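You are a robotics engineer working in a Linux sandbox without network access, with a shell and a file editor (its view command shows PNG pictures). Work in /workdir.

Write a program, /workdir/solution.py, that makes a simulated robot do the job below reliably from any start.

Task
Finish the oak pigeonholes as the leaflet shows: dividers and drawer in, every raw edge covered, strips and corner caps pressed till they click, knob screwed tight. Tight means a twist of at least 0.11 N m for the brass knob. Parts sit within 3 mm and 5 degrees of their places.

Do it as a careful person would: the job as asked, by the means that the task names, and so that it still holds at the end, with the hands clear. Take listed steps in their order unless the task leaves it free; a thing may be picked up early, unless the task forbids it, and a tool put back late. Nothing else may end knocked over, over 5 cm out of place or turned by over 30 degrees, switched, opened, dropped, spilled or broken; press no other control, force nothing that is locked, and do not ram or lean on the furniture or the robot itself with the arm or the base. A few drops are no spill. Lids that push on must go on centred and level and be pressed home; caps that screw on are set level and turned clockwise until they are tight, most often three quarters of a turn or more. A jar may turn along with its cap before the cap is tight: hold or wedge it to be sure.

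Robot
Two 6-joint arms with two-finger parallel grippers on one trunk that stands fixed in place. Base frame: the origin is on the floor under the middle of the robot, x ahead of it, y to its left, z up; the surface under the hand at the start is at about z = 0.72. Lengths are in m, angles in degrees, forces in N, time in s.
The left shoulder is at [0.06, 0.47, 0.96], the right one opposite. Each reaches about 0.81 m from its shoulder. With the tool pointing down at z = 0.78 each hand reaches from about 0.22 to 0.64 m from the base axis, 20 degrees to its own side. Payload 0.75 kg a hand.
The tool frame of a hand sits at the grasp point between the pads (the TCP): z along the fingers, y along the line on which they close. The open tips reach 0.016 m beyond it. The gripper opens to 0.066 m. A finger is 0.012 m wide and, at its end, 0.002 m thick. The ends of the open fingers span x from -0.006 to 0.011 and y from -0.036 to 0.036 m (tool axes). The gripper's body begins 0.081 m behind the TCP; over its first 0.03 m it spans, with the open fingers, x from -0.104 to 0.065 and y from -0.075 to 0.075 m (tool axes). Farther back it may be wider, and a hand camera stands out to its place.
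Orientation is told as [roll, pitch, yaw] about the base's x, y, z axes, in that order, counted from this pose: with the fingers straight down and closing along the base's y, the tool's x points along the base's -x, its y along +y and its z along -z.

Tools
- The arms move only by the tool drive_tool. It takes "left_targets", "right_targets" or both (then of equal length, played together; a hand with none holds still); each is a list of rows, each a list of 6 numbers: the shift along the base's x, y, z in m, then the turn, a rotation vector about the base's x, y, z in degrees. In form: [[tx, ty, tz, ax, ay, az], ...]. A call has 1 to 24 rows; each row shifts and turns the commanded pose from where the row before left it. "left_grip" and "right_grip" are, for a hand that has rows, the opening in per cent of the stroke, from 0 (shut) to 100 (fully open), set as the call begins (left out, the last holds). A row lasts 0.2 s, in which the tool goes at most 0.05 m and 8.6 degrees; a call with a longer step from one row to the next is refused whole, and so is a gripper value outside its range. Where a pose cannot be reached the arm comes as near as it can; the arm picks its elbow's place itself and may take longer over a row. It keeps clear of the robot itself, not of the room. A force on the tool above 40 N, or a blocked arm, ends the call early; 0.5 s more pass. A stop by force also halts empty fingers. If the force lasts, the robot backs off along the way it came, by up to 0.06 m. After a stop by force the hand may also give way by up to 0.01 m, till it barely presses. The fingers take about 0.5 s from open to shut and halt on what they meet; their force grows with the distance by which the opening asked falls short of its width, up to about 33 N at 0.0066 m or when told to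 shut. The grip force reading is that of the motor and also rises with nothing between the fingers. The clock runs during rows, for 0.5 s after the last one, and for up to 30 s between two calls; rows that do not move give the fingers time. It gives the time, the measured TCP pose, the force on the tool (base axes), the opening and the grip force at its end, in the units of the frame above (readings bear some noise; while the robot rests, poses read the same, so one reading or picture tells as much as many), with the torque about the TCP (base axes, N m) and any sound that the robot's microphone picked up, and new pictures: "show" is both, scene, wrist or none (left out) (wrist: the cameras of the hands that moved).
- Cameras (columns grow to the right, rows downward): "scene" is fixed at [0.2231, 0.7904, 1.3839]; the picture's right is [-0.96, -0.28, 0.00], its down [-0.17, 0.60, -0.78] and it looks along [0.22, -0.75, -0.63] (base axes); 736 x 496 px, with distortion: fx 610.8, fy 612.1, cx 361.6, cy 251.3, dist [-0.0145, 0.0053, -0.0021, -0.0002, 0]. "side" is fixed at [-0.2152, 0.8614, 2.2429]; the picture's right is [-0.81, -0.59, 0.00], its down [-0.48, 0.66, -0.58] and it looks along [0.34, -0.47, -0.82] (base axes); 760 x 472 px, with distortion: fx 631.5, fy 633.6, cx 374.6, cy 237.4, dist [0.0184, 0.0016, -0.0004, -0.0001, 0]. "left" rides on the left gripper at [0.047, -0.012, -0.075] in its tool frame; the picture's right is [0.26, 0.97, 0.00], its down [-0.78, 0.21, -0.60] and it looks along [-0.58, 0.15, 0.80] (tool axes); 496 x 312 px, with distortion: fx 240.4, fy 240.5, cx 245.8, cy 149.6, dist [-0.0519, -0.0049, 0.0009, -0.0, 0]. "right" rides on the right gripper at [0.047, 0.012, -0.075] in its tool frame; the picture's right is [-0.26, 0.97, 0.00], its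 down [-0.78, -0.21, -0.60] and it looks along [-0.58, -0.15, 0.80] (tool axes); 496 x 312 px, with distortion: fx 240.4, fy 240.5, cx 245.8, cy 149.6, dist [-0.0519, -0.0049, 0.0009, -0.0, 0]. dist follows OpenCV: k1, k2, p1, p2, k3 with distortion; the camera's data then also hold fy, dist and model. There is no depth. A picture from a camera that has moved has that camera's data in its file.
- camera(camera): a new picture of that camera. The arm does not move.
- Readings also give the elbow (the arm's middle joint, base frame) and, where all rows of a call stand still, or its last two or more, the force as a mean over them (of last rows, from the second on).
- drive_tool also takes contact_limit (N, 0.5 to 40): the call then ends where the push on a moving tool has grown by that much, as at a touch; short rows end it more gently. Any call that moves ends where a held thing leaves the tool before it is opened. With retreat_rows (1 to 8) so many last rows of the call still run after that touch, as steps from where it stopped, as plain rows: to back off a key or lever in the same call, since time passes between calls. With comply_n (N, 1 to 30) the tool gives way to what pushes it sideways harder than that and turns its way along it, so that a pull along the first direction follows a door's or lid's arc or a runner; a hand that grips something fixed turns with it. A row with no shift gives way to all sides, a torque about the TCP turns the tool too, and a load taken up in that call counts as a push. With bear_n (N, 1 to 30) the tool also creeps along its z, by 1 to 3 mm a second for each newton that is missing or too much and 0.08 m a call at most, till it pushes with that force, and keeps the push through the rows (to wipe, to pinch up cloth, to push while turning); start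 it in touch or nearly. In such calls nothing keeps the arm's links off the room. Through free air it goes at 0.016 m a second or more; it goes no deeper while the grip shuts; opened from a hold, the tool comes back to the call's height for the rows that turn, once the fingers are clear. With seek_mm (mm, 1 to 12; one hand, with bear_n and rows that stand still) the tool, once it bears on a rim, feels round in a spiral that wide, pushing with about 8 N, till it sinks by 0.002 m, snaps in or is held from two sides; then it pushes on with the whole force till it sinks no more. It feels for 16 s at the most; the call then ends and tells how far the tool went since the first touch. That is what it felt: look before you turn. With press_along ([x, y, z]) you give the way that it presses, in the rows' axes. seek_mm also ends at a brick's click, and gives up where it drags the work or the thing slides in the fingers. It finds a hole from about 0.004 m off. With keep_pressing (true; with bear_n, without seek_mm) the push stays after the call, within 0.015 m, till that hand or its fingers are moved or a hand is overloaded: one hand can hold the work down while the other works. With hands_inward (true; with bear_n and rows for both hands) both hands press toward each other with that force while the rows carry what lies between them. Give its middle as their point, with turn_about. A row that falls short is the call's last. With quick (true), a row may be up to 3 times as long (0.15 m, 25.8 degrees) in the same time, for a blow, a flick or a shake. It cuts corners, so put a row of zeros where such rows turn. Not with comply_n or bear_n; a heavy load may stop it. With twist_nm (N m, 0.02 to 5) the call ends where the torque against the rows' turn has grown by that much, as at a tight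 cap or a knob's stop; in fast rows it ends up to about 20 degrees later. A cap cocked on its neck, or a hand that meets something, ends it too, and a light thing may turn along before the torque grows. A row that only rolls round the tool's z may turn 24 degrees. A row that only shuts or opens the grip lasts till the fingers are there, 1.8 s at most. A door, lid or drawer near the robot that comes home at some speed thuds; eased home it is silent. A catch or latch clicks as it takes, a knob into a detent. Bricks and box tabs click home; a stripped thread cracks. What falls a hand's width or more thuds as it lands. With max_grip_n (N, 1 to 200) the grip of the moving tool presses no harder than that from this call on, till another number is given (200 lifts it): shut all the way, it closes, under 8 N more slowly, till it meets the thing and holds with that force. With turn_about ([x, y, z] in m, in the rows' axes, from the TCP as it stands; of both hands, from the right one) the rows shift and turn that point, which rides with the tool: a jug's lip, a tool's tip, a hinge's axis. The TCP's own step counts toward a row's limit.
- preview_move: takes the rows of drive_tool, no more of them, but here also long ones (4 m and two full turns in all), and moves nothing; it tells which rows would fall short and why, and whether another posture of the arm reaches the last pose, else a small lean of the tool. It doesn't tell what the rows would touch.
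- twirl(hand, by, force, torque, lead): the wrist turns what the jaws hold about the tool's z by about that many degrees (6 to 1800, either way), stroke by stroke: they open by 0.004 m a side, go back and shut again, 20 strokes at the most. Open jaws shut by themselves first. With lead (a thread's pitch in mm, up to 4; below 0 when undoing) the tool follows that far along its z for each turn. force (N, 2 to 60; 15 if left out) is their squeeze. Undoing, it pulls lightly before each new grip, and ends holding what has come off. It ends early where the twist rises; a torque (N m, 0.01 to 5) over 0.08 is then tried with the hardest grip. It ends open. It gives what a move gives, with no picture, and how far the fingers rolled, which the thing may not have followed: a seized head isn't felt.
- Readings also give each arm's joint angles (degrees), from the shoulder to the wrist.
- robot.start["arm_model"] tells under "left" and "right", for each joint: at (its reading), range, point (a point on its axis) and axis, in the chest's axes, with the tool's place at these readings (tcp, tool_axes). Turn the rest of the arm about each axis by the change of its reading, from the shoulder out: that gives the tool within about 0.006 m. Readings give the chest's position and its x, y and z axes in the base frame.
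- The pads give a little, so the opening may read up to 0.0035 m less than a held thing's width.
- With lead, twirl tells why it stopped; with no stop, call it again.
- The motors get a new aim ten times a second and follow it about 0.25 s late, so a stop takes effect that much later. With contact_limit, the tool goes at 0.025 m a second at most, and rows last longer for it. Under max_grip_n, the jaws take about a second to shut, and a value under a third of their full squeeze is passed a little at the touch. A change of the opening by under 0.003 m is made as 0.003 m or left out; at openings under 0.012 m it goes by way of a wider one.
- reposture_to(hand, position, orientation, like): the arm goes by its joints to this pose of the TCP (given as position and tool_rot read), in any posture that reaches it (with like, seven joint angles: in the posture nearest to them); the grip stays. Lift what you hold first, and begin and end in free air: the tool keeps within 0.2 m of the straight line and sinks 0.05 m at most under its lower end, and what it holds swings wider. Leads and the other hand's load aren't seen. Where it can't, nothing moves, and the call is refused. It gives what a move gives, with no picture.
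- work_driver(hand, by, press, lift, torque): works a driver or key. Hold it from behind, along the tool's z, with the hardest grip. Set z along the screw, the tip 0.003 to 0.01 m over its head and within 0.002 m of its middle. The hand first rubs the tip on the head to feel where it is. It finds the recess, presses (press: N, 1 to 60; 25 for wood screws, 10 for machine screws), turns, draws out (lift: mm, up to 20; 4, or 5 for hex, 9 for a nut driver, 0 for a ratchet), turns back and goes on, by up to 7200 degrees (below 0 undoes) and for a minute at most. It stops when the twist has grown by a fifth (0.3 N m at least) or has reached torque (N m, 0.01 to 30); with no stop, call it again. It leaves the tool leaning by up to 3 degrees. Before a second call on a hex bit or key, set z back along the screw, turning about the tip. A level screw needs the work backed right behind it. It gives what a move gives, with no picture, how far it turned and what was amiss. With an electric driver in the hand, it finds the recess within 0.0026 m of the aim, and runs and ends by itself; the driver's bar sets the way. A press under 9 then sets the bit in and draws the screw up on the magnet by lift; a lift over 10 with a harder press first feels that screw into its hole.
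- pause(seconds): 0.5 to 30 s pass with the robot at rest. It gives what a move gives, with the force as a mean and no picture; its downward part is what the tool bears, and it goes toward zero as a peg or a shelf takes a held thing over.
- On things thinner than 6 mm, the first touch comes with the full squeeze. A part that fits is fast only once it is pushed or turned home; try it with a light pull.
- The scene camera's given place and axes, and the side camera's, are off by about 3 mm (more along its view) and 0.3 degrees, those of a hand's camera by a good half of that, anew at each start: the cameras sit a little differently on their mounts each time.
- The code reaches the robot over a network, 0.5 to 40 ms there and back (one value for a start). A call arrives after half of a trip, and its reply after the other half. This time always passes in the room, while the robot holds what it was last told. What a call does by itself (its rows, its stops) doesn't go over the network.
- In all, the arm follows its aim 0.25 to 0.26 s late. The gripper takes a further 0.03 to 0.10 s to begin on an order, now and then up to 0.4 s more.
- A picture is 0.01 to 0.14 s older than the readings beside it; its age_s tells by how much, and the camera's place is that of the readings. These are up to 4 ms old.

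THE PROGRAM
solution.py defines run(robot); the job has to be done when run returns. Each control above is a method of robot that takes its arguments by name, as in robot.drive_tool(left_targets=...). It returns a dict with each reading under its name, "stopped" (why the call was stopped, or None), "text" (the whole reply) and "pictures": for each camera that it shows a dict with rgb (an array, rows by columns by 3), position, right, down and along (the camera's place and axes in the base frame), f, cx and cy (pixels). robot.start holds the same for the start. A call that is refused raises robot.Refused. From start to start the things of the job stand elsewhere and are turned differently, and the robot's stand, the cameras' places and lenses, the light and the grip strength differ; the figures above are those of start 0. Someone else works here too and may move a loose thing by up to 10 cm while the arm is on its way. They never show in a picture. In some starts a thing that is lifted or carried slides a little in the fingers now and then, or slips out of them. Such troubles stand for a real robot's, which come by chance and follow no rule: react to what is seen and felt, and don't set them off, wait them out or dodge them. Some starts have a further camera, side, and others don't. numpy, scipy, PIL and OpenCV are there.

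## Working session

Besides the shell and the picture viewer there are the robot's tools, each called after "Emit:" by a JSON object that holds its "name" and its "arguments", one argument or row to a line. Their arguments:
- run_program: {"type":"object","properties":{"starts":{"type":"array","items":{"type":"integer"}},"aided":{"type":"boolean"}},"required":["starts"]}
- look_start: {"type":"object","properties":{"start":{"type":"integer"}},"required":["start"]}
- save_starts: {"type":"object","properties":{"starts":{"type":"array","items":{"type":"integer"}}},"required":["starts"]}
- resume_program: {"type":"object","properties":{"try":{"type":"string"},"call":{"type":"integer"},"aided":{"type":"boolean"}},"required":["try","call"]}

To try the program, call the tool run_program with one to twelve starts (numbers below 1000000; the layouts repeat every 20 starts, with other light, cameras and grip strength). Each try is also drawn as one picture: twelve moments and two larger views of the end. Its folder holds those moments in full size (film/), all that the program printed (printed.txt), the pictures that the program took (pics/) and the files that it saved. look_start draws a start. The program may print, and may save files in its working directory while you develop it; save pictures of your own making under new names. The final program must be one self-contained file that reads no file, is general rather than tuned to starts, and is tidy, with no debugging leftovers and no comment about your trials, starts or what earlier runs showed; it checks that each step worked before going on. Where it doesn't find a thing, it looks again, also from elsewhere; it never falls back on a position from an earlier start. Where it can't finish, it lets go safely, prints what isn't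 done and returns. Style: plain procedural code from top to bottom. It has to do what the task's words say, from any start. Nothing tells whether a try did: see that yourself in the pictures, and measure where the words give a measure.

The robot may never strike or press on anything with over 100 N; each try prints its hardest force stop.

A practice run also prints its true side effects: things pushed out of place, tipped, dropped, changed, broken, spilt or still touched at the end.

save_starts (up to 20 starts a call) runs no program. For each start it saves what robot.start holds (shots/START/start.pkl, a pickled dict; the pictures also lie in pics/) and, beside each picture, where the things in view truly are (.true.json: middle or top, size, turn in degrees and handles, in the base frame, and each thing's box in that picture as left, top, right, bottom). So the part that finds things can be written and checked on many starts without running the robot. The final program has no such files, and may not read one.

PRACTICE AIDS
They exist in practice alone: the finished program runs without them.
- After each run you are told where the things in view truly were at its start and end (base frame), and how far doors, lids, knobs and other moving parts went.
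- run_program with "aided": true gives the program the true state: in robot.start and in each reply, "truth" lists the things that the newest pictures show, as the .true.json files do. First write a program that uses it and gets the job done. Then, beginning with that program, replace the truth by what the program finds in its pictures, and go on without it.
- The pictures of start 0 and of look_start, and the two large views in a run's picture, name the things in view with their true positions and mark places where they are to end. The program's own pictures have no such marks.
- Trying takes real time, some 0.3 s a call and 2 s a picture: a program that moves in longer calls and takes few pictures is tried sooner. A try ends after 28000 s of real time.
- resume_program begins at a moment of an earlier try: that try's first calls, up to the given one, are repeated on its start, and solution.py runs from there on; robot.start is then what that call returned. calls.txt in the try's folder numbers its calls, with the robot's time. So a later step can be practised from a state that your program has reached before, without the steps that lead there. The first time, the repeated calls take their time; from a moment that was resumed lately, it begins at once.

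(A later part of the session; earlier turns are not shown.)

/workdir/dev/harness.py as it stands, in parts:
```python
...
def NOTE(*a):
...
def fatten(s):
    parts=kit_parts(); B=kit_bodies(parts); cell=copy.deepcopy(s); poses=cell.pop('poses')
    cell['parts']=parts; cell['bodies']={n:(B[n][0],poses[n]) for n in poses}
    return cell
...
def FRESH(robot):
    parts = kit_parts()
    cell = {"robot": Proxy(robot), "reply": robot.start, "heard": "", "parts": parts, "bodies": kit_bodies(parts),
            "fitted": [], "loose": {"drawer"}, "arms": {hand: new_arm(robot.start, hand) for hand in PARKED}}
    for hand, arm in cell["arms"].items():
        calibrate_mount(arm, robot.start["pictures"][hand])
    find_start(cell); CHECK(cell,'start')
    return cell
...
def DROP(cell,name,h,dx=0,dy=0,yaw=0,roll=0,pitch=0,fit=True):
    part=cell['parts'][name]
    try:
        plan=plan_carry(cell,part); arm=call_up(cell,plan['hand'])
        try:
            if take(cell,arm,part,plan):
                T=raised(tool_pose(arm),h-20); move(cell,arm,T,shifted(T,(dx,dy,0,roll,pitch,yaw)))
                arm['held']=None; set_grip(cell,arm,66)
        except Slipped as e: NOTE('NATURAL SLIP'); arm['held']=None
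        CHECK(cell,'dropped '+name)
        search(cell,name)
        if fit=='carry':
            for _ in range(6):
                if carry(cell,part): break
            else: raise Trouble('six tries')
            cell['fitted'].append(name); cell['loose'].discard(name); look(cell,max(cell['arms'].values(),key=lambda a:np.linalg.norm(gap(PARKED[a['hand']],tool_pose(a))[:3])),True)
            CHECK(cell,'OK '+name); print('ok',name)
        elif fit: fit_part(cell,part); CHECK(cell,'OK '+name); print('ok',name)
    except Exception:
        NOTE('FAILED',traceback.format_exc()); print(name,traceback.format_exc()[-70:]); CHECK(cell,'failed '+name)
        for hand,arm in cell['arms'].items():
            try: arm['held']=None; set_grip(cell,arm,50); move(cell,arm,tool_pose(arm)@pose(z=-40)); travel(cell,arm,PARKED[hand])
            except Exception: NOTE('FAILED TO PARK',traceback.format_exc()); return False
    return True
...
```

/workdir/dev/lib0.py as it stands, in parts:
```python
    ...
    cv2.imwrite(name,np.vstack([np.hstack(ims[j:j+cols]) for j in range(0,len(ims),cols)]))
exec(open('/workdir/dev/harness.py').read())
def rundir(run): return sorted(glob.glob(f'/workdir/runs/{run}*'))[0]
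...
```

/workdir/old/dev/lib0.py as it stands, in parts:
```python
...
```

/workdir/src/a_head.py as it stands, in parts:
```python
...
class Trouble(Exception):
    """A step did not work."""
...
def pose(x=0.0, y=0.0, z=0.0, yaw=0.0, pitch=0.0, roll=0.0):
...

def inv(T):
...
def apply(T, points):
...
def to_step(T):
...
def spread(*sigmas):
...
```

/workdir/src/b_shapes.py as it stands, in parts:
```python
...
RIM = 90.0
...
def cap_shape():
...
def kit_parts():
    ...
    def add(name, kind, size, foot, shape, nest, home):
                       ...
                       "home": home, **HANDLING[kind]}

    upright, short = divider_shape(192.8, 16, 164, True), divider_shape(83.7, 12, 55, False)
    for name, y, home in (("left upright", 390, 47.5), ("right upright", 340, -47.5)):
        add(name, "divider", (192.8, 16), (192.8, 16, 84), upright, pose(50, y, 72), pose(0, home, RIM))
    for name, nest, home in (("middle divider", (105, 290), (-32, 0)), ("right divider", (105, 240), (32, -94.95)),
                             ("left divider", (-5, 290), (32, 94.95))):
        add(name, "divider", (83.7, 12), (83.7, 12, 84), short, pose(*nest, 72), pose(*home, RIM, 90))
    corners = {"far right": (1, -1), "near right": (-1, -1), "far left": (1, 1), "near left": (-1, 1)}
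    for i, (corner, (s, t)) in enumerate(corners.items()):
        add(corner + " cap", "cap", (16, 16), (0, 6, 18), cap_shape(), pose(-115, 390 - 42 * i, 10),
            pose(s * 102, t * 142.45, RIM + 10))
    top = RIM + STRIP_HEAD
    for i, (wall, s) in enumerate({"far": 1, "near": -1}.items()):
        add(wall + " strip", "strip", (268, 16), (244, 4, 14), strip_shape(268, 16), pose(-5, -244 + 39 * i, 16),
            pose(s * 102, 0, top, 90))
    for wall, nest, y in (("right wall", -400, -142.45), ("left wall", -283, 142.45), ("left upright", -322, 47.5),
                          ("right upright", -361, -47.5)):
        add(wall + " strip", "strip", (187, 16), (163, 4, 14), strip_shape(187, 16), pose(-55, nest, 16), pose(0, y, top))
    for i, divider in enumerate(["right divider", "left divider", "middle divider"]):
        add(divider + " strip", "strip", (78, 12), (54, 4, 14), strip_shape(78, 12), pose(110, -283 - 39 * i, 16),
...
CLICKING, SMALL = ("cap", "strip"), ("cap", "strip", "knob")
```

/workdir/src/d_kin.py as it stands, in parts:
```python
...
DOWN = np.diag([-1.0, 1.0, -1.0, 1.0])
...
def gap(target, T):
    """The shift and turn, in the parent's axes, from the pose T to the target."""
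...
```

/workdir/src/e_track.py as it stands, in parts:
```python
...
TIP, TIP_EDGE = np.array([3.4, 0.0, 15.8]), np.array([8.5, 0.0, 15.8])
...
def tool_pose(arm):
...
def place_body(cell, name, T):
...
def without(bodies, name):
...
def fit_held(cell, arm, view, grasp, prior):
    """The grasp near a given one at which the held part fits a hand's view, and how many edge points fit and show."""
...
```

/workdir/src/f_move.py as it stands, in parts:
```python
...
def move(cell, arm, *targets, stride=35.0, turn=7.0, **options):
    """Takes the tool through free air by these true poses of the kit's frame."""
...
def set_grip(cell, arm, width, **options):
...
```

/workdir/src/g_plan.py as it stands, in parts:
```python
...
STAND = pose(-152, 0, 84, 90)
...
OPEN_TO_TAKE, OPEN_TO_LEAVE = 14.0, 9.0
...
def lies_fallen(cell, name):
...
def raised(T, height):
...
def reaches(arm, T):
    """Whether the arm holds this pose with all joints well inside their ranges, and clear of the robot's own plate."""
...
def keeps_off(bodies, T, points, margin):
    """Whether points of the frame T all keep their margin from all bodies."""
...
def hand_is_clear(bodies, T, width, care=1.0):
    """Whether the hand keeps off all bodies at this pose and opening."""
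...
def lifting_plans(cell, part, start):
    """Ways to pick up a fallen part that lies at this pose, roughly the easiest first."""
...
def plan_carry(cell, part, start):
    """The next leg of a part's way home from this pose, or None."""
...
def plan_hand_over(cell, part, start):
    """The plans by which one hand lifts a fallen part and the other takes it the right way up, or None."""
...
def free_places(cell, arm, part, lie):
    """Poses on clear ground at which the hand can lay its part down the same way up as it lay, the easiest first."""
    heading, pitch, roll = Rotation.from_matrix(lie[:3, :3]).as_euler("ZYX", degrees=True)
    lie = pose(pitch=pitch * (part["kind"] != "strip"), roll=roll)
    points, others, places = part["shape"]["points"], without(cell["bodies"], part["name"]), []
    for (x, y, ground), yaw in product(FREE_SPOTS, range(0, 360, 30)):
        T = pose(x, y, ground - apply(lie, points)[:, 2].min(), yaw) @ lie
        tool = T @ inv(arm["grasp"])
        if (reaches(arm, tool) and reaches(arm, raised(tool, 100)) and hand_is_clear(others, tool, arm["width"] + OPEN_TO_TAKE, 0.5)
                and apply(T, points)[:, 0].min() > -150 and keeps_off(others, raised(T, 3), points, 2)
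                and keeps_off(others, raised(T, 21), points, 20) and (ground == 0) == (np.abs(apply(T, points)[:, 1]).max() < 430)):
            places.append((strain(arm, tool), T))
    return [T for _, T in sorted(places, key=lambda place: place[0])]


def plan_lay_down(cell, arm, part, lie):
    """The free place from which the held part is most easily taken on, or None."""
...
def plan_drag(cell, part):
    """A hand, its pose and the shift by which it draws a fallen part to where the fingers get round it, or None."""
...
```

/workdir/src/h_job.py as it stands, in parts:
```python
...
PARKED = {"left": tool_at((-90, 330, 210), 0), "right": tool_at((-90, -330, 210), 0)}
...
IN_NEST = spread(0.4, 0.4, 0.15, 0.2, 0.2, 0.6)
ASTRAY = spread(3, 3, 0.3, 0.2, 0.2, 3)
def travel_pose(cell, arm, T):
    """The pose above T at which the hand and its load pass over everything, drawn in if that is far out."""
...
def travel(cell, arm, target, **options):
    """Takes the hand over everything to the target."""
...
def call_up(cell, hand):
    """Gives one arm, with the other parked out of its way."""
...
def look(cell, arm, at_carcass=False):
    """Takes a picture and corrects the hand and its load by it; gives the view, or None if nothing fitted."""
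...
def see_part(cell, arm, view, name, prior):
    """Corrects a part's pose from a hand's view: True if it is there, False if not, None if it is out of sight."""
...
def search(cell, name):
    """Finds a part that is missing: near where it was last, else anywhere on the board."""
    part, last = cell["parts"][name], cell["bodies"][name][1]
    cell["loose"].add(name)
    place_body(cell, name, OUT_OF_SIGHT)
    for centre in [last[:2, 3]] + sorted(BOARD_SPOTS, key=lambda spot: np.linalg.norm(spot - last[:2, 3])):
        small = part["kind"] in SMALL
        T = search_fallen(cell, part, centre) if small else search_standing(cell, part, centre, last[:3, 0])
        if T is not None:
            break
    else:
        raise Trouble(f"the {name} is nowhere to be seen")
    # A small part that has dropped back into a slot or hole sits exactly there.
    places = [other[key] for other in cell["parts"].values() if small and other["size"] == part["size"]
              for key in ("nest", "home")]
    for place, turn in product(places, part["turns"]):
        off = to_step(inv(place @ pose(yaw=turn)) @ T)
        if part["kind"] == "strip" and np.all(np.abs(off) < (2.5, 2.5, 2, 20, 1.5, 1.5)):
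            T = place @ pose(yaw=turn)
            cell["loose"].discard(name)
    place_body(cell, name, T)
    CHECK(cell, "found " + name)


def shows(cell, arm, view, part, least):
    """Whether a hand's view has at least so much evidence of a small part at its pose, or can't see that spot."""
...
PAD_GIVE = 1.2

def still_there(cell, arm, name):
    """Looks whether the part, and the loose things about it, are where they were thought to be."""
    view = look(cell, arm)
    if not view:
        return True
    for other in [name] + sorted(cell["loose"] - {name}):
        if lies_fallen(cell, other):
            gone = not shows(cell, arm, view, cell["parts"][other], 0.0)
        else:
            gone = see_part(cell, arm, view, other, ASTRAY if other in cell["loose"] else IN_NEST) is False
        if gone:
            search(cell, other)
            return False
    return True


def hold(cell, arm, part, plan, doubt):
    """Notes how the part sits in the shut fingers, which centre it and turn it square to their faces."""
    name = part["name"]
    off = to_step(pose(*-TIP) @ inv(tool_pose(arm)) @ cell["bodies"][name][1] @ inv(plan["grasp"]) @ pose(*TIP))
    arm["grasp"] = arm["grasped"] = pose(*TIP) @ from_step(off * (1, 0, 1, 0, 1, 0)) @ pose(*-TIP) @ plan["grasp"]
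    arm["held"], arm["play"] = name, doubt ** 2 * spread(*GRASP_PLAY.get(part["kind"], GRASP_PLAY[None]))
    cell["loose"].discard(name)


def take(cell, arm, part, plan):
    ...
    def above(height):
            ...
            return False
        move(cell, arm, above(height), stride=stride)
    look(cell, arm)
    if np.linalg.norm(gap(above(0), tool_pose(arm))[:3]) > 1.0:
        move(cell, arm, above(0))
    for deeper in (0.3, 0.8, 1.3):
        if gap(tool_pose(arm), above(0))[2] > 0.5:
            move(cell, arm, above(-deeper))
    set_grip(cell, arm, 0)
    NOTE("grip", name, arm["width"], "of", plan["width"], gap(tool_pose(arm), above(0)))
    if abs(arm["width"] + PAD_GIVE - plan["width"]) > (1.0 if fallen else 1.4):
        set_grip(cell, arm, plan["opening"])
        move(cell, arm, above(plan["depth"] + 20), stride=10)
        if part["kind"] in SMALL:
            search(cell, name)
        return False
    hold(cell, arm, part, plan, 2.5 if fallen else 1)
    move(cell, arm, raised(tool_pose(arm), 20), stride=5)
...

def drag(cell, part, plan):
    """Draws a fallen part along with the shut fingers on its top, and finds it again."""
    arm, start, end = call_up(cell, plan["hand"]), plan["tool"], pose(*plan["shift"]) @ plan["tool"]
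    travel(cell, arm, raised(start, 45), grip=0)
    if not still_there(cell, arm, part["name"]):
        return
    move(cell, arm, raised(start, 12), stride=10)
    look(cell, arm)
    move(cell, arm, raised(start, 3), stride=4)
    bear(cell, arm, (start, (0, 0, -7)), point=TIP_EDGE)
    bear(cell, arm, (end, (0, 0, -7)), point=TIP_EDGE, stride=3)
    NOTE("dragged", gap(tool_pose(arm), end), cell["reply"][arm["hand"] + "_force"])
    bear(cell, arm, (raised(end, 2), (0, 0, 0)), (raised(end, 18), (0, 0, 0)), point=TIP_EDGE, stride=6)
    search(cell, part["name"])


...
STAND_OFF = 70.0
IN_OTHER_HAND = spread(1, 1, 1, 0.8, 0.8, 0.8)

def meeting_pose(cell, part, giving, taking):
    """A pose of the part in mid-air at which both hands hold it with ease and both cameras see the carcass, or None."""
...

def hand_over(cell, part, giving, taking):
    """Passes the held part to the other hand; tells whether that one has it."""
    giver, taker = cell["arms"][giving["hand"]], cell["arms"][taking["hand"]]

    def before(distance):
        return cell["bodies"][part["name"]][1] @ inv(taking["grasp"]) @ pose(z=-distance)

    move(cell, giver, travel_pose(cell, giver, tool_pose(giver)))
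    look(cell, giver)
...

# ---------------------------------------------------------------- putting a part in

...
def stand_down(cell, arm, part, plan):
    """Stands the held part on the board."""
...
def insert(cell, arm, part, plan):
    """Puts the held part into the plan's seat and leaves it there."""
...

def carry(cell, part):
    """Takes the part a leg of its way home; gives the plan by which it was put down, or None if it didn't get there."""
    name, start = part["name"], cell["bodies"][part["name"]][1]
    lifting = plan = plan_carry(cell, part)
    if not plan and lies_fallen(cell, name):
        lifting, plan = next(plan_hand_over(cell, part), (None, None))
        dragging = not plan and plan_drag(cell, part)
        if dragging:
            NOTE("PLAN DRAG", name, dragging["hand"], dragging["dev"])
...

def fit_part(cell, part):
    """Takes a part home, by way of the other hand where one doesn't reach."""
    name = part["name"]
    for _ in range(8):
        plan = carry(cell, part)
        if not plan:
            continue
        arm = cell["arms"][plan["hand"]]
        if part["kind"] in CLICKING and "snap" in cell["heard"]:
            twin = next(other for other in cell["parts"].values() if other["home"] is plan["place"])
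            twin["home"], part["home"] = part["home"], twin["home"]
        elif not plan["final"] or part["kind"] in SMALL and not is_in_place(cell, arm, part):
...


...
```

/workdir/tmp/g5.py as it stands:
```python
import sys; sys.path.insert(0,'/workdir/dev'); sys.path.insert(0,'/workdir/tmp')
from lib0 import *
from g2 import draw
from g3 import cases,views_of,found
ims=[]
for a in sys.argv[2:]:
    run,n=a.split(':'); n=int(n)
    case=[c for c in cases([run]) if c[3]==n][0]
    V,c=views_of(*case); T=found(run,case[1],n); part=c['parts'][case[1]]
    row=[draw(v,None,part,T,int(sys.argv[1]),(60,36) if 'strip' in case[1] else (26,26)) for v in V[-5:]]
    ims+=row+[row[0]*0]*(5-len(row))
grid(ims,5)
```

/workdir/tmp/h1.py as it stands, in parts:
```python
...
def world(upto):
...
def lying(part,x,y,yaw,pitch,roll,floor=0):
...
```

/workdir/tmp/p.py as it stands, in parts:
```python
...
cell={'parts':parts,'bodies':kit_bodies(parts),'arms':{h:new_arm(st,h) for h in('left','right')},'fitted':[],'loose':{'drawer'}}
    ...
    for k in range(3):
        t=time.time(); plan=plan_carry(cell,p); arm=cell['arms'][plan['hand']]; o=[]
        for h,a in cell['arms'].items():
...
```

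```bash
cd /workdir; python3 - <<'E'
def sub(f,a,b,n=1):
    s=open(f).read(); assert s.count(a)>=1,(f,a); 
    if n==1: assert s.count(a)==1,(f,a,s.count(a))
    open(f,'w').write(s.replace(a,b))
def between(f,a,b,new):
    s=open(f).read(); i=s.index(a); j=s.index(b,i); open(f,'w').write(s[:i]+new+s[j:])
T='src/e_track.py'; G='src/g_plan.py'; H='src/h_job.py'; M='src/f_move.py'
between(G,'''        tool = T @ inv(arm["grasp"])
        if (reaches(arm, tool) and''','''            places.append((strain''','''        tool, (x, y, _) = T @ inv(arm["grasp"]), apply(T, points).T
        if (x.min() > -150 and y.max() < 430 and reaches(arm, tool) and reaches(arm, raised(tool, 100))
                and keeps_off(others, raised(T, 3), points, 2) and keeps_off(others, raised(T, 21), points, 20)
                and hand_is_clear(others, tool, arm["width"] + OPEN_TO_TAKE, 0.5)):
''')
sub(G,'''    heading, pitch, roll = Rot''','''    _, pitch, roll = Rot''')
between(H,'def still_there(','def hold(','''def still_there(cell, arm, name):
    """Looks whether the part, and the loose things about it, are where they were thought to be."""
    view = look(cell, arm)
    if not view:
        return True
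    for other in [name] + sorted(cell["loose"] - cell["checked"] - {name}):
        if lies_fallen(cell, other):
            gone = not shows(cell, arm, view, cell["parts"][other], 0.0)
        else:
            gone = see_part(cell, arm, view, other, ASTRAY if other in cell["loose"] else IN_NEST) is False
        if gone:
            search(cell, other)
            cell["checked"].add(other)
            return False
    return True


def grips(arm, plan, tolerance):
    """Whether the shut fingers are as far apart as the part is wide."""
    return abs(arm["width"] + PAD_GIVE - plan["width"]) < tolerance


''')
sub(H,'''    cell["loose"].discard(name)


def take(''','''    cell["loose"].discard(name)
    cell["checked"].clear()


def take(''')
between(H,'''    set_grip(cell, arm, 0)
    NOTE("grip", name''','def drag(','''    if np.linalg.norm(gap(above(0), tool_pose(arm))[:3]) > 6:
        raise Trouble(f"the {arm['hand']} hand doesn't get to the {name}")
    set_grip(cell, arm, 0)
    NOTE("grip", name, arm["width"], "of", plan["width"], gap(tool_pose(arm), above(0)))
    square = grips(arm, plan, 1.0 if fallen else 1.4)
    askew = fallen and arm["width"] > 2 and hand_is_clear(without(cell["bodies"], name), tool_pose(arm), arm["width"], 0.2)
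    if not (square or askew):
        set_grip(cell, arm, plan["opening"])
        move(cell, arm, above(plan["depth"] + 20), stride=10)
        if part["kind"] in SMALL:
            search(cell, name)
        return False
    hold(cell, arm, part, plan, 2.5 if fallen else 1)
    move(cell, arm, raised(tool_pose(arm), 20), stride=5)
    if not square:
        raise Trouble(f"the {name} sits askew in the fingers")
    return True


''')
sub(H,'IN_OTHER_HAND = spread(1, 1, 1, 0.8, 0.8, 0.8)','IN_OTHER_HAND = spread(1.2, 1, 1.2, 1, 3, 1)')
between(H,'def hand_over(','# ---------------------------------------------------------------- putting','''def close_on_held(cell, giver, taker, plan):
    """Brings the open fingers round the part that the other hand holds and shuts them; tells whether they have it."""
    def before(distance):
        return cell["bodies"][giver["held"]][1] @ inv(plan["grasp"]) @ pose(z=-distance)

    for distance in (22, 0):
        view = look(cell, taker)
        grasp, fitted, shown = fit_held(cell, giver, view, giver["grasp"], IN_OTHER_HAND) if view else (None, 0, 0)
        NOTE("offered", to_step(pose(*-TIP) @ grasp @ inv(giver["grasp"]) @ pose(*TIP)) if view else None, fitted, shown)
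        if fitted > max(0.45 * shown, 6):
            giver["grasp"] = grasp
            place_body(cell, giver["held"], tool_pose(giver) @ grasp)
        elif distance == 0 and fitted < 0.3 * shown:
            break
        move(cell, taker, before(distance), stride=8)
    else:
        look(cell, taker)
        for _ in range(2):
            if np.linalg.norm(gap(before(0), tool_pose(taker))[:3]) > 1.0:
                move(cell, taker, before(0))
        set_grip(cell, taker, 0)
        NOTE("taken over", taker["width"], gap(tool_pose(taker), before(0)))
        if grips(taker, plan, 1.4):
            return True
        set_grip(cell, taker, plan["width"] + OPEN_TO_TAKE)
    move(cell, taker, before(STAND_OFF), stride=10)
    return False


def hand_over(cell, part, giving, taking):
    """Passes the held part to the other hand."""
    giver, taker = cell["arms"][giving["hand"]], cell["arms"][taking["hand"]]
    move(cell, giver, travel_pose(cell, giver, tool_pose(giver)))
    look(cell, giver)
    meeting = meeting_pose(cell, part, {**giving, "grasp": giver["grasp"]}, taking)
    if meeting is None:
        raise Trouble(f"the hands can't meet to turn the {part['name']} over")
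    travel(cell, giver, meeting @ inv(giver["grasp"]))
    look(cell, giver)
    offered = cell["bodies"][part["name"]][1] @ inv(taking["grasp"])
    travel(cell, taker, offered @ pose(z=-STAND_OFF), grip=taking["width"] + OPEN_TO_TAKE)
    if not any(close_on_held(cell, giver, taker, taking) for _ in range(2)):
        raise Trouble(f"the {taker['hand']} hand doesn't get hold of the {part['name']}")
    hold(cell, taker, part, taking, 2.5)
    giver["held"] = None
    set_grip(cell, giver, giving["width"] + OPEN_TO_TAKE)
    move(cell, giver, tool_pose(giver) @ pose(z=-STAND_OFF), stride=10)
    travel(cell, giver, PARKED[giver["hand"]])
    look(cell, taker)


''')
between(H,'def carry(','def fit_part(','''def lay_down(cell, arm, part, lie):
    """Lays the held part on clear ground and looks afresh how it lies."""
    call_up(cell, arm["hand"])
    place = plan_lay_down(cell, arm, part, lie)
    if place is None:
        raise Trouble(f"there is no room to lay the {part['name']} down")
    NOTE("LAY DOWN", part["name"], to_step(place))
    stand_down(cell, arm, part, {"seat": place, "depth": 14})
    search(cell, part["name"])


def plan_legs(cell, part):
    """The plans by which a part is lifted and put in; a fallen one may have to be laid down elsewhere or dragged first."""
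    start = cell["bodies"][part["name"]][1]
    plan = plan_carry(cell, part, start)
    if plan or not lies_fallen(cell, part["name"]):
        return plan, plan
    return plan_hand_over(cell, part, start) or (next(lifting_plans(cell, part, start), None), None)


def take_home(cell, part, lifting, plan):
    """Lifts a part and puts it where the plan says; a small one that gives trouble is laid down for a new try."""
    arm, lie = call_up(cell, lifting["hand"]), cell["bodies"][part["name"]][1]
    try:
        if not take(cell, arm, part, lifting):
            return None
        if plan:
            if lifting is not plan:
                hand_over(cell, part, lifting, plan)
                arm, lie = cell["arms"][plan["hand"]], plan["seat"]
            cell["heard"] = ""
            (stand_down if plan["place"] is STAND else insert)(cell, arm, part, plan)
            return plan
    except Slipped:
        raise
    except Trouble as trouble:
        if part["kind"] not in SMALL:
            raise
        print(f"Trying anew, as {trouble}.")
    if arm["held"]:
        lay_down(cell, arm, part, lie)
    else:
        arm["failed"].append(lie @ inv(lifting["grasp"]))
    return None


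def carry(cell, part):
    """Takes the part a leg of its way home; gives the plan by which it was put down, or None if it didn't get there."""
    name, start = part["name"], cell["bodies"][part["name"]][1]
    lifting, plan = plan_legs(cell, part)
    dragging = not plan and lies_fallen(cell, name) and (not lifting or lifting["cost"] > 7) and plan_drag(cell, part)
    if dragging:
        NOTE("PLAN DRAG", name, dragging["hand"], dragging["dev"])
        return drag(cell, part, dragging)
    if not lifting:
        raise Trouble(f"no hand can take the {name} to its place")
    NOTE("PLAN", name, lifting["dev"], lifting["cost"], plan and plan["dev"], plan and plan["final"])
    try:
        return take_home(cell, part, lifting, plan)
    except Slipped as trouble:
        print(f"Searching, as {trouble}.")
    for arm in cell["arms"].values():
        arm["held"] = None
    if part["kind"] not in SMALL:
        place_body(cell, name, start)
    search(cell, name)
    return None


''')
sub(H,'''"fitted": [], "loose": {"drawer"}, "arms"''','''"fitted": [], "loose": {"drawer"}, "checked": set(), "arms"''')
sub('dev/harness.py','''"fitted": [], "loose": {"drawer"}, "arms"''','''"fitted": [], "loose": {"drawer"}, "checked": set(), "arms"''')
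sub('dev/harness.py','''plan=plan_carry(cell,part); arm''','''plan=plan_carry(cell,part,cell['bodies'][name][1]); arm''')
sub('dev/harness.py','''    cell['parts']=parts; cell['bodies']=''','''    cell.setdefault('checked',set()); [a.setdefault('failed',[]) for a in cell['arms'].values()]
    cell['parts']=parts; cell['bodies']=''')
sub('tmp/p.py','plan_carry(cell,p)',"plan_carry(cell,p,cell['bodies'][n][1])")
E
OMP_NUM_THREADS=1 python3 tmp/p.py; cat tmp/h1.py | head -20
```

```text
left upright           0.63 ('left', 36, 0, 20, 0, 0) [ 0.  47.5] ['3/9/71', '3/11/35', '3/17/23']
right upright          3.42 ('left', 36, 0, 5, 0, 180) [-152.    0.] ['3/4/71', '3/14/57', '3/21/47']
right upright          0.33 ('right', 36, 180, 10, 0, 180) [  0.  -47.5] ['3/18/61', '3/16/59', '3/20/49']
middle divider         0.74 ('left', 36, 0, 20, 0, 180) [-32.   0.] ['3/14/62', '3/9/46', '3/21/35']
right divider          3.44 ('left', 36, 0, 5, 0, 180) [-152.    0.] ['3/4/71', '3/18/55', '3/21/59']
right divider          0.32 ('right', 36, 180, 10, 0, 180) [ 32.   -94.95] ['3/18/61', '3/16/59', '3/12/46']
left divider           3.37 ('left', 22, 0, 5, -5, 180) [32.   94.95] ['3/18/61', '3/7/55', '3/21/45']
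far right cap          4.75 ('left', 7.7, 0, 0, 0, 270) [-102.    142.45] ['3/4/71', '3/17/51', '3/21/28']
far right cap          1.63 ('right', 7.7, 180, 35, 0, 180) [ 102.   -142.45] ['3/17/60', '3/17/44', '3/18/19', '3/10/38']
near right cap         3.25 ('left', 7.7, 270, 40, 0, 0) [-102.   -142.45] ['3/12/61', '3/17/47', '3/22/20', '3/9/26']
far left cap           0.77 ('left', 7.7, 0, 15, 0, 0) [102.   142.45] ['3/4/71', '3/16/24', '3/15/16', '3/9/55']
near left cap          0.19 ('left', 7.7, 0, 0, 0, 270) [-102.    142.45] ['3/4/71', '3/11/54', '3/21/35', '3/10/51']
far strip              4.62 ('right', 6.4, 0, 40, -21, 0) [102.   0.] ['3/11/51', '3/11/27', '4/33/20', '3/13/31']
near strip             0.13 ('right', 6.4, 0, 0, 0, 0) [-102.    0.] ['3/4/71', '3/12/31', '3/20/50', '3/9/62']
right wall strip       0.09 ('right', 6.4, 0, 0, 0, 0) [   0.   -142.45] ['3/4/71', '3/15/53', '3/14/35', '3/10/56']
left wall strip        6.06 ('right', 6.4, 0, 35, -7, 0) [ 0.  47.5] ['3/4/71', '3/13/25', '3/20/21']
left wall strip        0.6 ('left', 6.4, 0, 15, 0, 0) [  0.   142.45] ['3/16/57', '3/12/65', '3/9/42', '3/10/53']
left upright strip     2.43 ('right', 6.4, 0, 35, -7, 0) [ 0.  47.5] ['3/10/59', '3/10/20', '3/21/18', '3/12/43']
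right upright strip    0.27 ('right', 6.4, 0, 10, 0, 0) [  0.  -47.5] ['3/4/71', '3/15/39', '3/15/22', '3/11/66']
right divider strip    0.21 ('right', 6.4, 0, 5, 0, 0) [ 32.   -94.95] ['3/4/71', '3/11/66', '3/20/54', '3/12/65']
left divider strip     4.04 ('right', 6.4, 0, 10, -3, 0) [-32.   0.] ['3/4/71', '3/10/57', '3/20/43']
left divider strip     0.71 ('left', 6.4, 180, 20, 0, 0) [32.   94.95] ['3/17/65', '3/17/59', '3/8/47', '3/11/59']
middle divider strip   0.32 ('right', 6.4, 0, 10, -3, 0) [-32.   0.] ['3/11/59', '3/10/56', '3/20/42', '3/10/60']
drawer                 0.56 ('left', 28, 0, 15, 0, 0) [-66.   0.] ['3/13/60', '3/8/50', '3/19/40', '3/9/59']
knob                   0.26 ('left', 9, 315, 15, 0, 0) [-66.   0.] ['3/4/71', '3/10/37', '3/14/18']
import sys; sys.path.insert(0,'/workdir/dev')
from lib0 import *
import lib0
st=pickle.load(open('shots/3/start.pkl','rb'))
def world(upto):
    parts=kit_parts()
    cell={'parts':parts,'bodies':kit_bodies(parts),'arms':{h:new_arm(st,h) for h in('left','right')},'fitted':[],'loose':{'drawer'}}
    for h,a in cell['arms'].items(): a['base']=inv(KIT0); a['joints']=joints_for(a,PARKED[h],np.array([40.,20,80,0,70,40]))[0]
    for n,p in parts.items():
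        if n==upto: break
        place_body(cell,n,p['home']); cell['fitted'].append(n)
    return cell
def lying(part,x,y,yaw,pitch,roll,floor=0):
    T=pose(x,y,0,yaw,pitch,roll); return raised(T,floor-apply(T,part['shape']['points'])[:,2].min())
def trial(name,x,y,yaw,pitch,roll,floor=0):
    cell=world(name); part=cell['parts'][name]; T=lying(part,x,y,yaw,pitch,roll,floor); place_body(cell,name,T); cell['loose'].add(name)
    t=time.time(); plan=plan_carry(cell,part); o=f'{name:21s}{(x,y,yaw,pitch,roll)} '
    if plan: print(o,'direct',plan['dev'],plan['final'],round(time.time()-t,1)); return
    g,k=next(plan_hand_over(cell,part),(None,None))
    if not g: print(o,'NO PAIR',[p['dev'] for p in lifting_plans(cell,part)][:12],round(time.time()-t,1)); return
```

```bash
cd /workdir; python3 - <<'E'
def sub(f,a,b,n=1):
    s=open(f).read(); assert s.count(a)==1,(f,a,s.count(a))
    open(f,'w').write(s.replace(a,b))
H='src/h_job.py'
sub(H,'''                arm, lie = cell["arms"][plan["hand"]], plan["seat"]
            cell["heard"] = ""
            (stand_down if plan["place"] is STAND else insert)(cell, arm, part, plan)''','''            cell["heard"] = ""
            (stand_down if plan["place"] is STAND else insert)(cell, cell["arms"][plan["hand"]], part, plan)''')
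sub(H,'''    if arm["held"]:
        lay_down(cell, arm, part, lie)
    else:
''','''    holder = next((one for one in cell["arms"].values() if one["held"]), None)
    if holder:
        lay_down(cell, holder, part, lie if holder is arm else plan["seat"])
    else:
''')
E
cat > tmp/h3.py <<'E'
import sys; sys.path.insert(0,'/workdir/dev'); sys.path.insert(0,'/workdir/tmp')
from lib0 import *
import lib0
from h1 import world,lying
from multiprocessing import Pool
lib0.NOTE=lambda *a:0
def show(c,part,depth=0):
    T=c['bodies'][part['name']][1]; t=time.time(); l,p=plan_legs(c,part)
    if p: return f"{'direct' if l is p else 'hand-over'} {l['dev']} {l['cost']:.1f} {p['dev'] if l is not p else ''} {time.time()-t:.0f}s"
    d=(not l or l['cost']>7) and plan_drag(c,part)
    if d: return f"DRAG {d['dev'][0]} {time.time()-t:.0f}s"
    if not l: return f'NONE {time.time()-t:.0f}s'
    arm=c['arms'][l['hand']]; arm['grasp']=l['grasp']; arm['width']=l['width']
    P=plan_lay_down(c,arm,part,T); o=f"lift {l['dev']} {l['cost']:.1f} lay {None if P is None else to_step(P)[:2].round()} {time.time()-t:.0f}s"
    if P is None or depth: return o+' STUCK'
    place_body(c,part['name'],P); return o+' -> '+show(c,part,1)
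def one(a):
    name,*how=a; c=world(name); c['checked']=set(); part=c['parts'][name]; place_body(c,name,lying(part,*how)); c['loose'].add(name)
    if not keeps_off(without(c['bodies'],name),raised(c['bodies'][name][1],1),part['shape']['points'],0.1): return None
    return f"{name[:10]} {np.round(how).astype(int)} "+show(c,part)
if __name__=='__main__':
    r=np.random.default_rng(int(sys.argv[1])); A=[]
    for i in range(int(sys.argv[2])):
        if i%3<2:
            name=['far right cap','near right cap','far left cap','near left cap'][r.integers(4)]; pitch=r.choice([90,90,58,180])
            A.append((name,r.normal(-115,25),r.uniform(230,410),r.uniform(0,360),pitch,0))
        else: A.append(('knob',r.normal(-115,25),r.normal(210,25),r.uniform(0,360),r.choice([180,72]),0))
    with Pool(2) as P:
        for l in P.imap(one,A):
            if l: print(l,flush=True)
E
OMP_NUM_THREADS=1 timeout 550 python3 tmp/h3.py 0 36
```

```text
near left  [-118  237    6   58    0] DRAG [35.  4.  0.] 3s
knob [-133  178  294   72    0] hand-over ('left', 180, 42, 0, 5.5) 3.1 ('right', 9, 90, 5, 0, 315) 4s
near left  [-123  284  152   90    0] lift ('left', 180, 0, 0, 5.5) 0.0 lay [  0. 350.] 11s -> direct ('left', 7.7, 0, 40, 0, 270) 2.4  0s
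knob [-118  244  241   72    0] hand-over ('left', 180, 30, 0, 5.5) 1.4 ('right', 9, 90, 5, 0, 315) 4s
far left c [-92 299 359  58   0] direct ('left', 7.7, 0, 50, 0, 0) 3.0  0s
near left  [-126  347  248  180    0] lift ('left', 270, 0, 0, 3.8) 0.3 lay [  0. 350.] 14s -> lift ('left', 270, 0, 0, 3.8) 0.3 lay [  0. 350.] 13s STUCK
knob [-120  206  260   72    0] hand-over ('left', 0, -30, 0, 5.5) 1.3 ('right', 9, 90, 5, 0, 315) 4s
far left c [-131  390  336   90    0] direct ('left', 7.7, 0, 50, 0, 0) 3.0  0s
near right [-146  288  214   58    0] direct ('left', 7.7, 0, 45, 0, 270) 3.0  0s
knob [-95 217 320 180   0] hand-over ('left', 0, -15, 0, 2) 1.0 ('right', 9, 90, 5, 0, 315) 3s
near right [-66 245 300  90   0] hand-over ('left', 180, 42, 0, 3.8) 3.3 ('right', 7.7, 270, 0, 0, 180) 2s
near right [-145  388   21  180    0] hand-over ('left', 0, 0, 0, 2) 0.8 ('right', 7.7, 270, 0, 0, 180) 3s
knob [-147  220  162   72    0] lift ('left', 180, 0, 0, 5.5) 0.1 lay [  0. 350.] 11s -> direct ('left', 9, 0, 20, 0, 315) 1.0  0s
near left  [-132  303   71   58    0] direct ('left', 7.7, 0, 15, 0, 270) 0.7  0s
far right  [-127  284  242  180    0] hand-over ('left', 270, 0, 0, 2) 3.0 ('right', 7.7, 0, 15, 0, 0) 3s
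knob [-75 243 131 180   0] hand-over ('left', 165, 0, 0, 3.8) 0.3 ('right', 9, 90, 5, 0, 315) 2s
far left c [-114  397  159   90    0] lift ('left', 180, 0, 0, 5.5) 0.0 lay [  0. 350.] 14s -> direct ('left', 7.7, 0, 40, 0, 0) 2.3  0s
near right [-69 409 342 180   0] hand-over ('left', 0, 0, 0, 2) 0.7 ('right', 7.7, 270, 0, 0, 180) 3s
knob [-92 211 179 180   0] hand-over ('left', 225, -15, 0, 2) 1.0 ('right', 9, 135, 5, 0, 270) 3s
far left c [-124  362  256   90    0] direct ('left', 7.7, 0, 55, 0, 0) 3.8  1s
near left  [-100  361  334  180    0] lift ('left', 0, 0, 0, 3.8) 0.3 lay [  0. 350.] 13s -> lift ('left', 0, 0, 0, 3.8) 0.3 lay [  0. 350.] 13s STUCK
knob [-73 203 311  72   0] hand-over ('left', 165, 42, 0, 5.5) 5.6 ('right', 9, 270, 5, 0, 135) 3s
far right  [-133  257  350  180    0] hand-over ('left', 0, 0, 0, 2) 3.0 ('right', 7.7, 90, 15, 0, 270) 3s
knob [-102  235   96  180    0] hand-over ('left', 120, 0, 0, 3.8) 0.4 ('right', 9, 45, 5, 0, 0) 3s
far left c [-147  237  264   58    0] direct ('left', 7.7, 0, 50, 0, 0) 3.1  0s
near right [-105  359    6   90    0] direct ('left', 7.7, 0, 50, 0, 0) 7.9  1s
knob [-117  215  334   72    0] lift ('left', 0, 0, 0, 5.5) 0.0 lay [  0. 350.] 4s -> direct ('left', 9, 0, 30, 0, 315) 1.0  0s
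near right [-79 242 124  90   0] direct ('left', 7.7, 0, 50, 0, 0) 9.0  1s
far right  [-95 331  93  90   0] direct ('left', 7.7, 0, 50, 0, 0) 8.2  1s
knob [-151  207   81  180    0] hand-over ('left', 150, -15, 0, 2) 1.0 ('right', 9, 45, 5, 0, 0) 3s
far right  [-109  330  291  180    0] hand-over ('left', 0, 0, 0, 2) 0.8 ('right', 7.7, 90, 15, 0, 270) 3s
knob [-115  236  133   72    0] lift ('left', 180, 0, 0, 5.5) 0.0 lay [  0. 350.] 12s -> direct ('left', 9, 0, 20, 0, 315) 1.0  0s/workdir/tmp/h3.py:14: UserWarning: Gimbal lock detected. Setting third angle to zero since it is not possible to uniquely determine all angles.
  P=plan_lay_down(c,arm,part,T); o=f"lift {l['dev']} {l['cost']:.1f} lay {None if P is None else to_step(P)[:2].round()} {time.time()-t:.0f}s"
```

```bash
cd /workdir; python3 - <<'E'
def sub(f,a,b,n=1):
    s=open(f).read(); assert s.count(a)==1,(f,a,s.count(a))
    open(f,'w').write(s.replace(a,b))
sub('src/g_plan.py','''    _, pitch, roll = Rotation.from_matrix(lie[:3, :3]).as_euler("ZYX", degrees=True)
    lie = pose(pitch=pitch * (part["kind"] != "strip"), roll=roll)
''','''    x, y, z = lie[2, :3]
    lie = pose(pitch=np.degrees(np.arctan2(-x, np.hypot(y, z))) * (part["kind"] != "strip"), roll=np.degrees(np.arctan2(y, z)))
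''')
sub('src/b_shapes.py','''    corners = {"far right": (1, -1), "near right": (-1, -1), "far left": (1, 1), "near left": (-1, 1)}
    for i, (corner, (s, t)) in enumerate(corners.items()):
        add(corner + " cap", "cap", (16, 16), (0, 6, 18), cap_shape(), pose(-115, 390 - 42 * i, 10),
            pose(s * 102, t * 142.45, RIM + 10))
''','''    for corner, nest, s, t in (("far right", 390, 1, -1), ("far left", 306, 1, 1), ("near left", 264, -1, 1),
                               ("near right", 348, -1, -1)):
        add(corner + " cap", "cap", (16, 16), (0, 6, 18), cap_shape(), pose(-115, nest, 10), pose(s * 102, t * 142.45, RIM + 10))
''')
E
OMP_NUM_THREADS=1 python3 tmp/p.py | grep cap; for d in runs/038*; do grep -E " fallen | PLAN | grip |taken over|CHECK (OK|failed)" $d/log.txt | awk -v d=${d: -2} '/ fallen /{if(s)print s; sub(/ fallen/,""); s=d" "$0; next} /PLAN DRAG/{s=s" DRAG"; next} / grip /{for(i=1;i<NF;i++) if($i=="of") s=s" g"$(i-1)"/"$(i+1); next} /taken over/{s=s" t"$4; next} /CHECK/{s=s" "$4; print s; s=""}' ; done | tr -s ' ' | grep "\[" | sed -E 's/\.[0-9]+ / /g; s/\.[0-9]*\]/]/g' | cut -c1-120
```

```text
far right cap          4.75 ('left', 7.7, 0, 0, 0, 270) [-102.    142.45] ['3/4/71', '3/17/51', '3/21/28']
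far right cap          1.63 ('right', 7.7, 180, 35, 0, 180) [ 102.   -142.45] ['3/17/60', '3/17/44', '3/18/19', '3/10/38']
far left cap           0.77 ('left', 7.7, 0, 15, 0, 0) [102.   142.45] ['3/12/61', '3/6/38', '3/15/16', '3/9/55']
near left cap          0.19 ('left', 7.7, 0, 0, 0, 270) [-102.    142.45] ['3/4/71', '3/11/54', '3/21/35', '3/10/51']
near right cap         3.25 ('left', 7.7, 270, 40, 0, 0) [-102.   -142.45] ['3/4/71', '3/17/37', '3/22/20', '3/9/26']
54 41 far right cap [-135 390 7] [-26 87 168] 0 4 DRAG
54 71 far right cap [-122 387 1] [-105 0 -160] 0 5 g14.5/16 t11 failed
54 135 far strip [ -12 -222 7] [-178 0. 97] 0 5 g7.0/14.0
54 166 far strip [ -12 -224 7] [ 0 0 -92] 0 5 g6.7/8 t14 OK
55 41 near left cap [-140 253 7] [ 19 89 -159] 0 5 g0.0/16
55 76 near left cap [-140 253 7] [ -6 89 174] 0 5 g0.0/16
55 110 near left cap [-140 253 7] [ -9 88 169] 0 5 failed
55 153 knob [-60 172 0] [-179 4 -179] 0 5 failed
56 41 far left cap [-76 296 -18. ] [-45 89 -8] None 5
56 61 far left cap [-75 216 -0] [176 0 179] 0 5 g14.4/16 t14 OK
56 138 left divider strip [ 110 -344 5] [-176 -0 -89] 0 5 g6.9/8 t10 OK
57 42 far right cap [-105 408 -0] [ -95 -0 -179] 0 5 g14.4/16 t14 OK
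57 116 knob [-62 203 1] [ 170 7 -177] 0 5 g23.4/24 t23 OK
58 42 near right cap [-95 358 7] [ -70 87 -175] 0 5 g14.6/16 OK
58 98 middle divider strip [ 117 -392 0] [ 8 0 179] 0 5 g10.9/12 t10 OK
59 38 knob [-161 280 1] [-179 7 173] 0 5 g22.1/24 t27 OK
59 108 far left cap [-144 293 -0] [-114 0 -178] 0 5 g14.3/16 t14 OK
59 177 near strip [ -5 -170 7] [ -1 0 -93] 0 5 DRAG
59 202 near strip [ -29 -180 7] [-179 -0 -88] 0 5 g15.9/14.0
59 232 near strip [ -27 -180 7] [-179 0. -88] 0 5 failed
60 40 knob [-77 220 0] [ 174 -2 -179] 0 5 g23.3/24 t23 OK
60 112 far right cap [-113 404 -0] [ -90 -0 -179] 0 4 g14.4/16 t14 OK
60 182 far strip [ -3 -217 7] [ -0 -0 -89] 0 5 DRAG
60 208 far strip [ -8 -218 7] [ -0 -0 -90. ] 0 5 g6.7/8 t0 OK
61 41 near right cap [-76 295 7] [ 6 88 115] 0 5 g14.5/16 t21 failed
61 104 right divider strip [ 112 -262 6] [ 1 -0 -90] 0 5 g6.7/8 t10 OK
62 42 far left cap [-90 269 7] [ 1 89 108] 0 5 DRAG
62 72 far left cap [-90 277 11. ] [-104 61 1] 0 5 failed
62 147 knob [-143 163 0] [-178 -0 177] 0 5 g23.3/24 t23 OK
63 38 left divider strip [ 112 -343 0] [ 179 -0 -179] 0 5 g2.8/4 t10 OK
63 127 far right cap [-114 378 17] [-6 -3 -1] 0 5 g14.4/16 OK
64 42 near left cap [-93 280 -0] [ -74 0 -179] 0 5 g14.4/16 t20 failed
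65 43 near strip [ -6 -215 23] [165 3 -12] 0 5 g16.1/16
65 71 near strip [ -5 -208 19] [-15 -3 -84] 0 5 g16.3/14.0
65 99 near strip [ -6 -209 19] [165 3 84] 0 5 g16.3/14.0
65 127 near strip [ -5 -209 19] [-14 -3 -83] 0 5 g16.3/14.0
65 156 near strip [ -5 -210 19] [-14 -3 -82] 0 5 g16.3/14.0
65 183 near strip [ -5 -210 19] [165 3 83] 0 5 g16.3/14.0
65 211 near strip [ -10 -218 25] [165 3 -11] 0 5 failed
65 249 far left cap [-108 293 17] [11 1 0 ] 0 5 g14.4/16 OK
```

```bash
cd /workdir; OMP_NUM_THREADS=1 python3 tmp/g5.py 3 038_start65:71 038_start59:202 038_start54:135 038_start65:43 && cp tmp/m.png tmp/m1.png; OMP_NUM_THREADS=1 python3 tmp/g5.py 5 038_start54:71 038_start59:38 038_start55:153; for s in 54 55 59 65; do ls runs/038_start$s; done | sort | uniq -c | head -12
```

```text
      4 calls.txt
      4 film
      4 film.png
      4 log.txt
      4 pics
      4 printed.txt
      4 replies.pkl
      4 solution.py
      4 states.pkl
```

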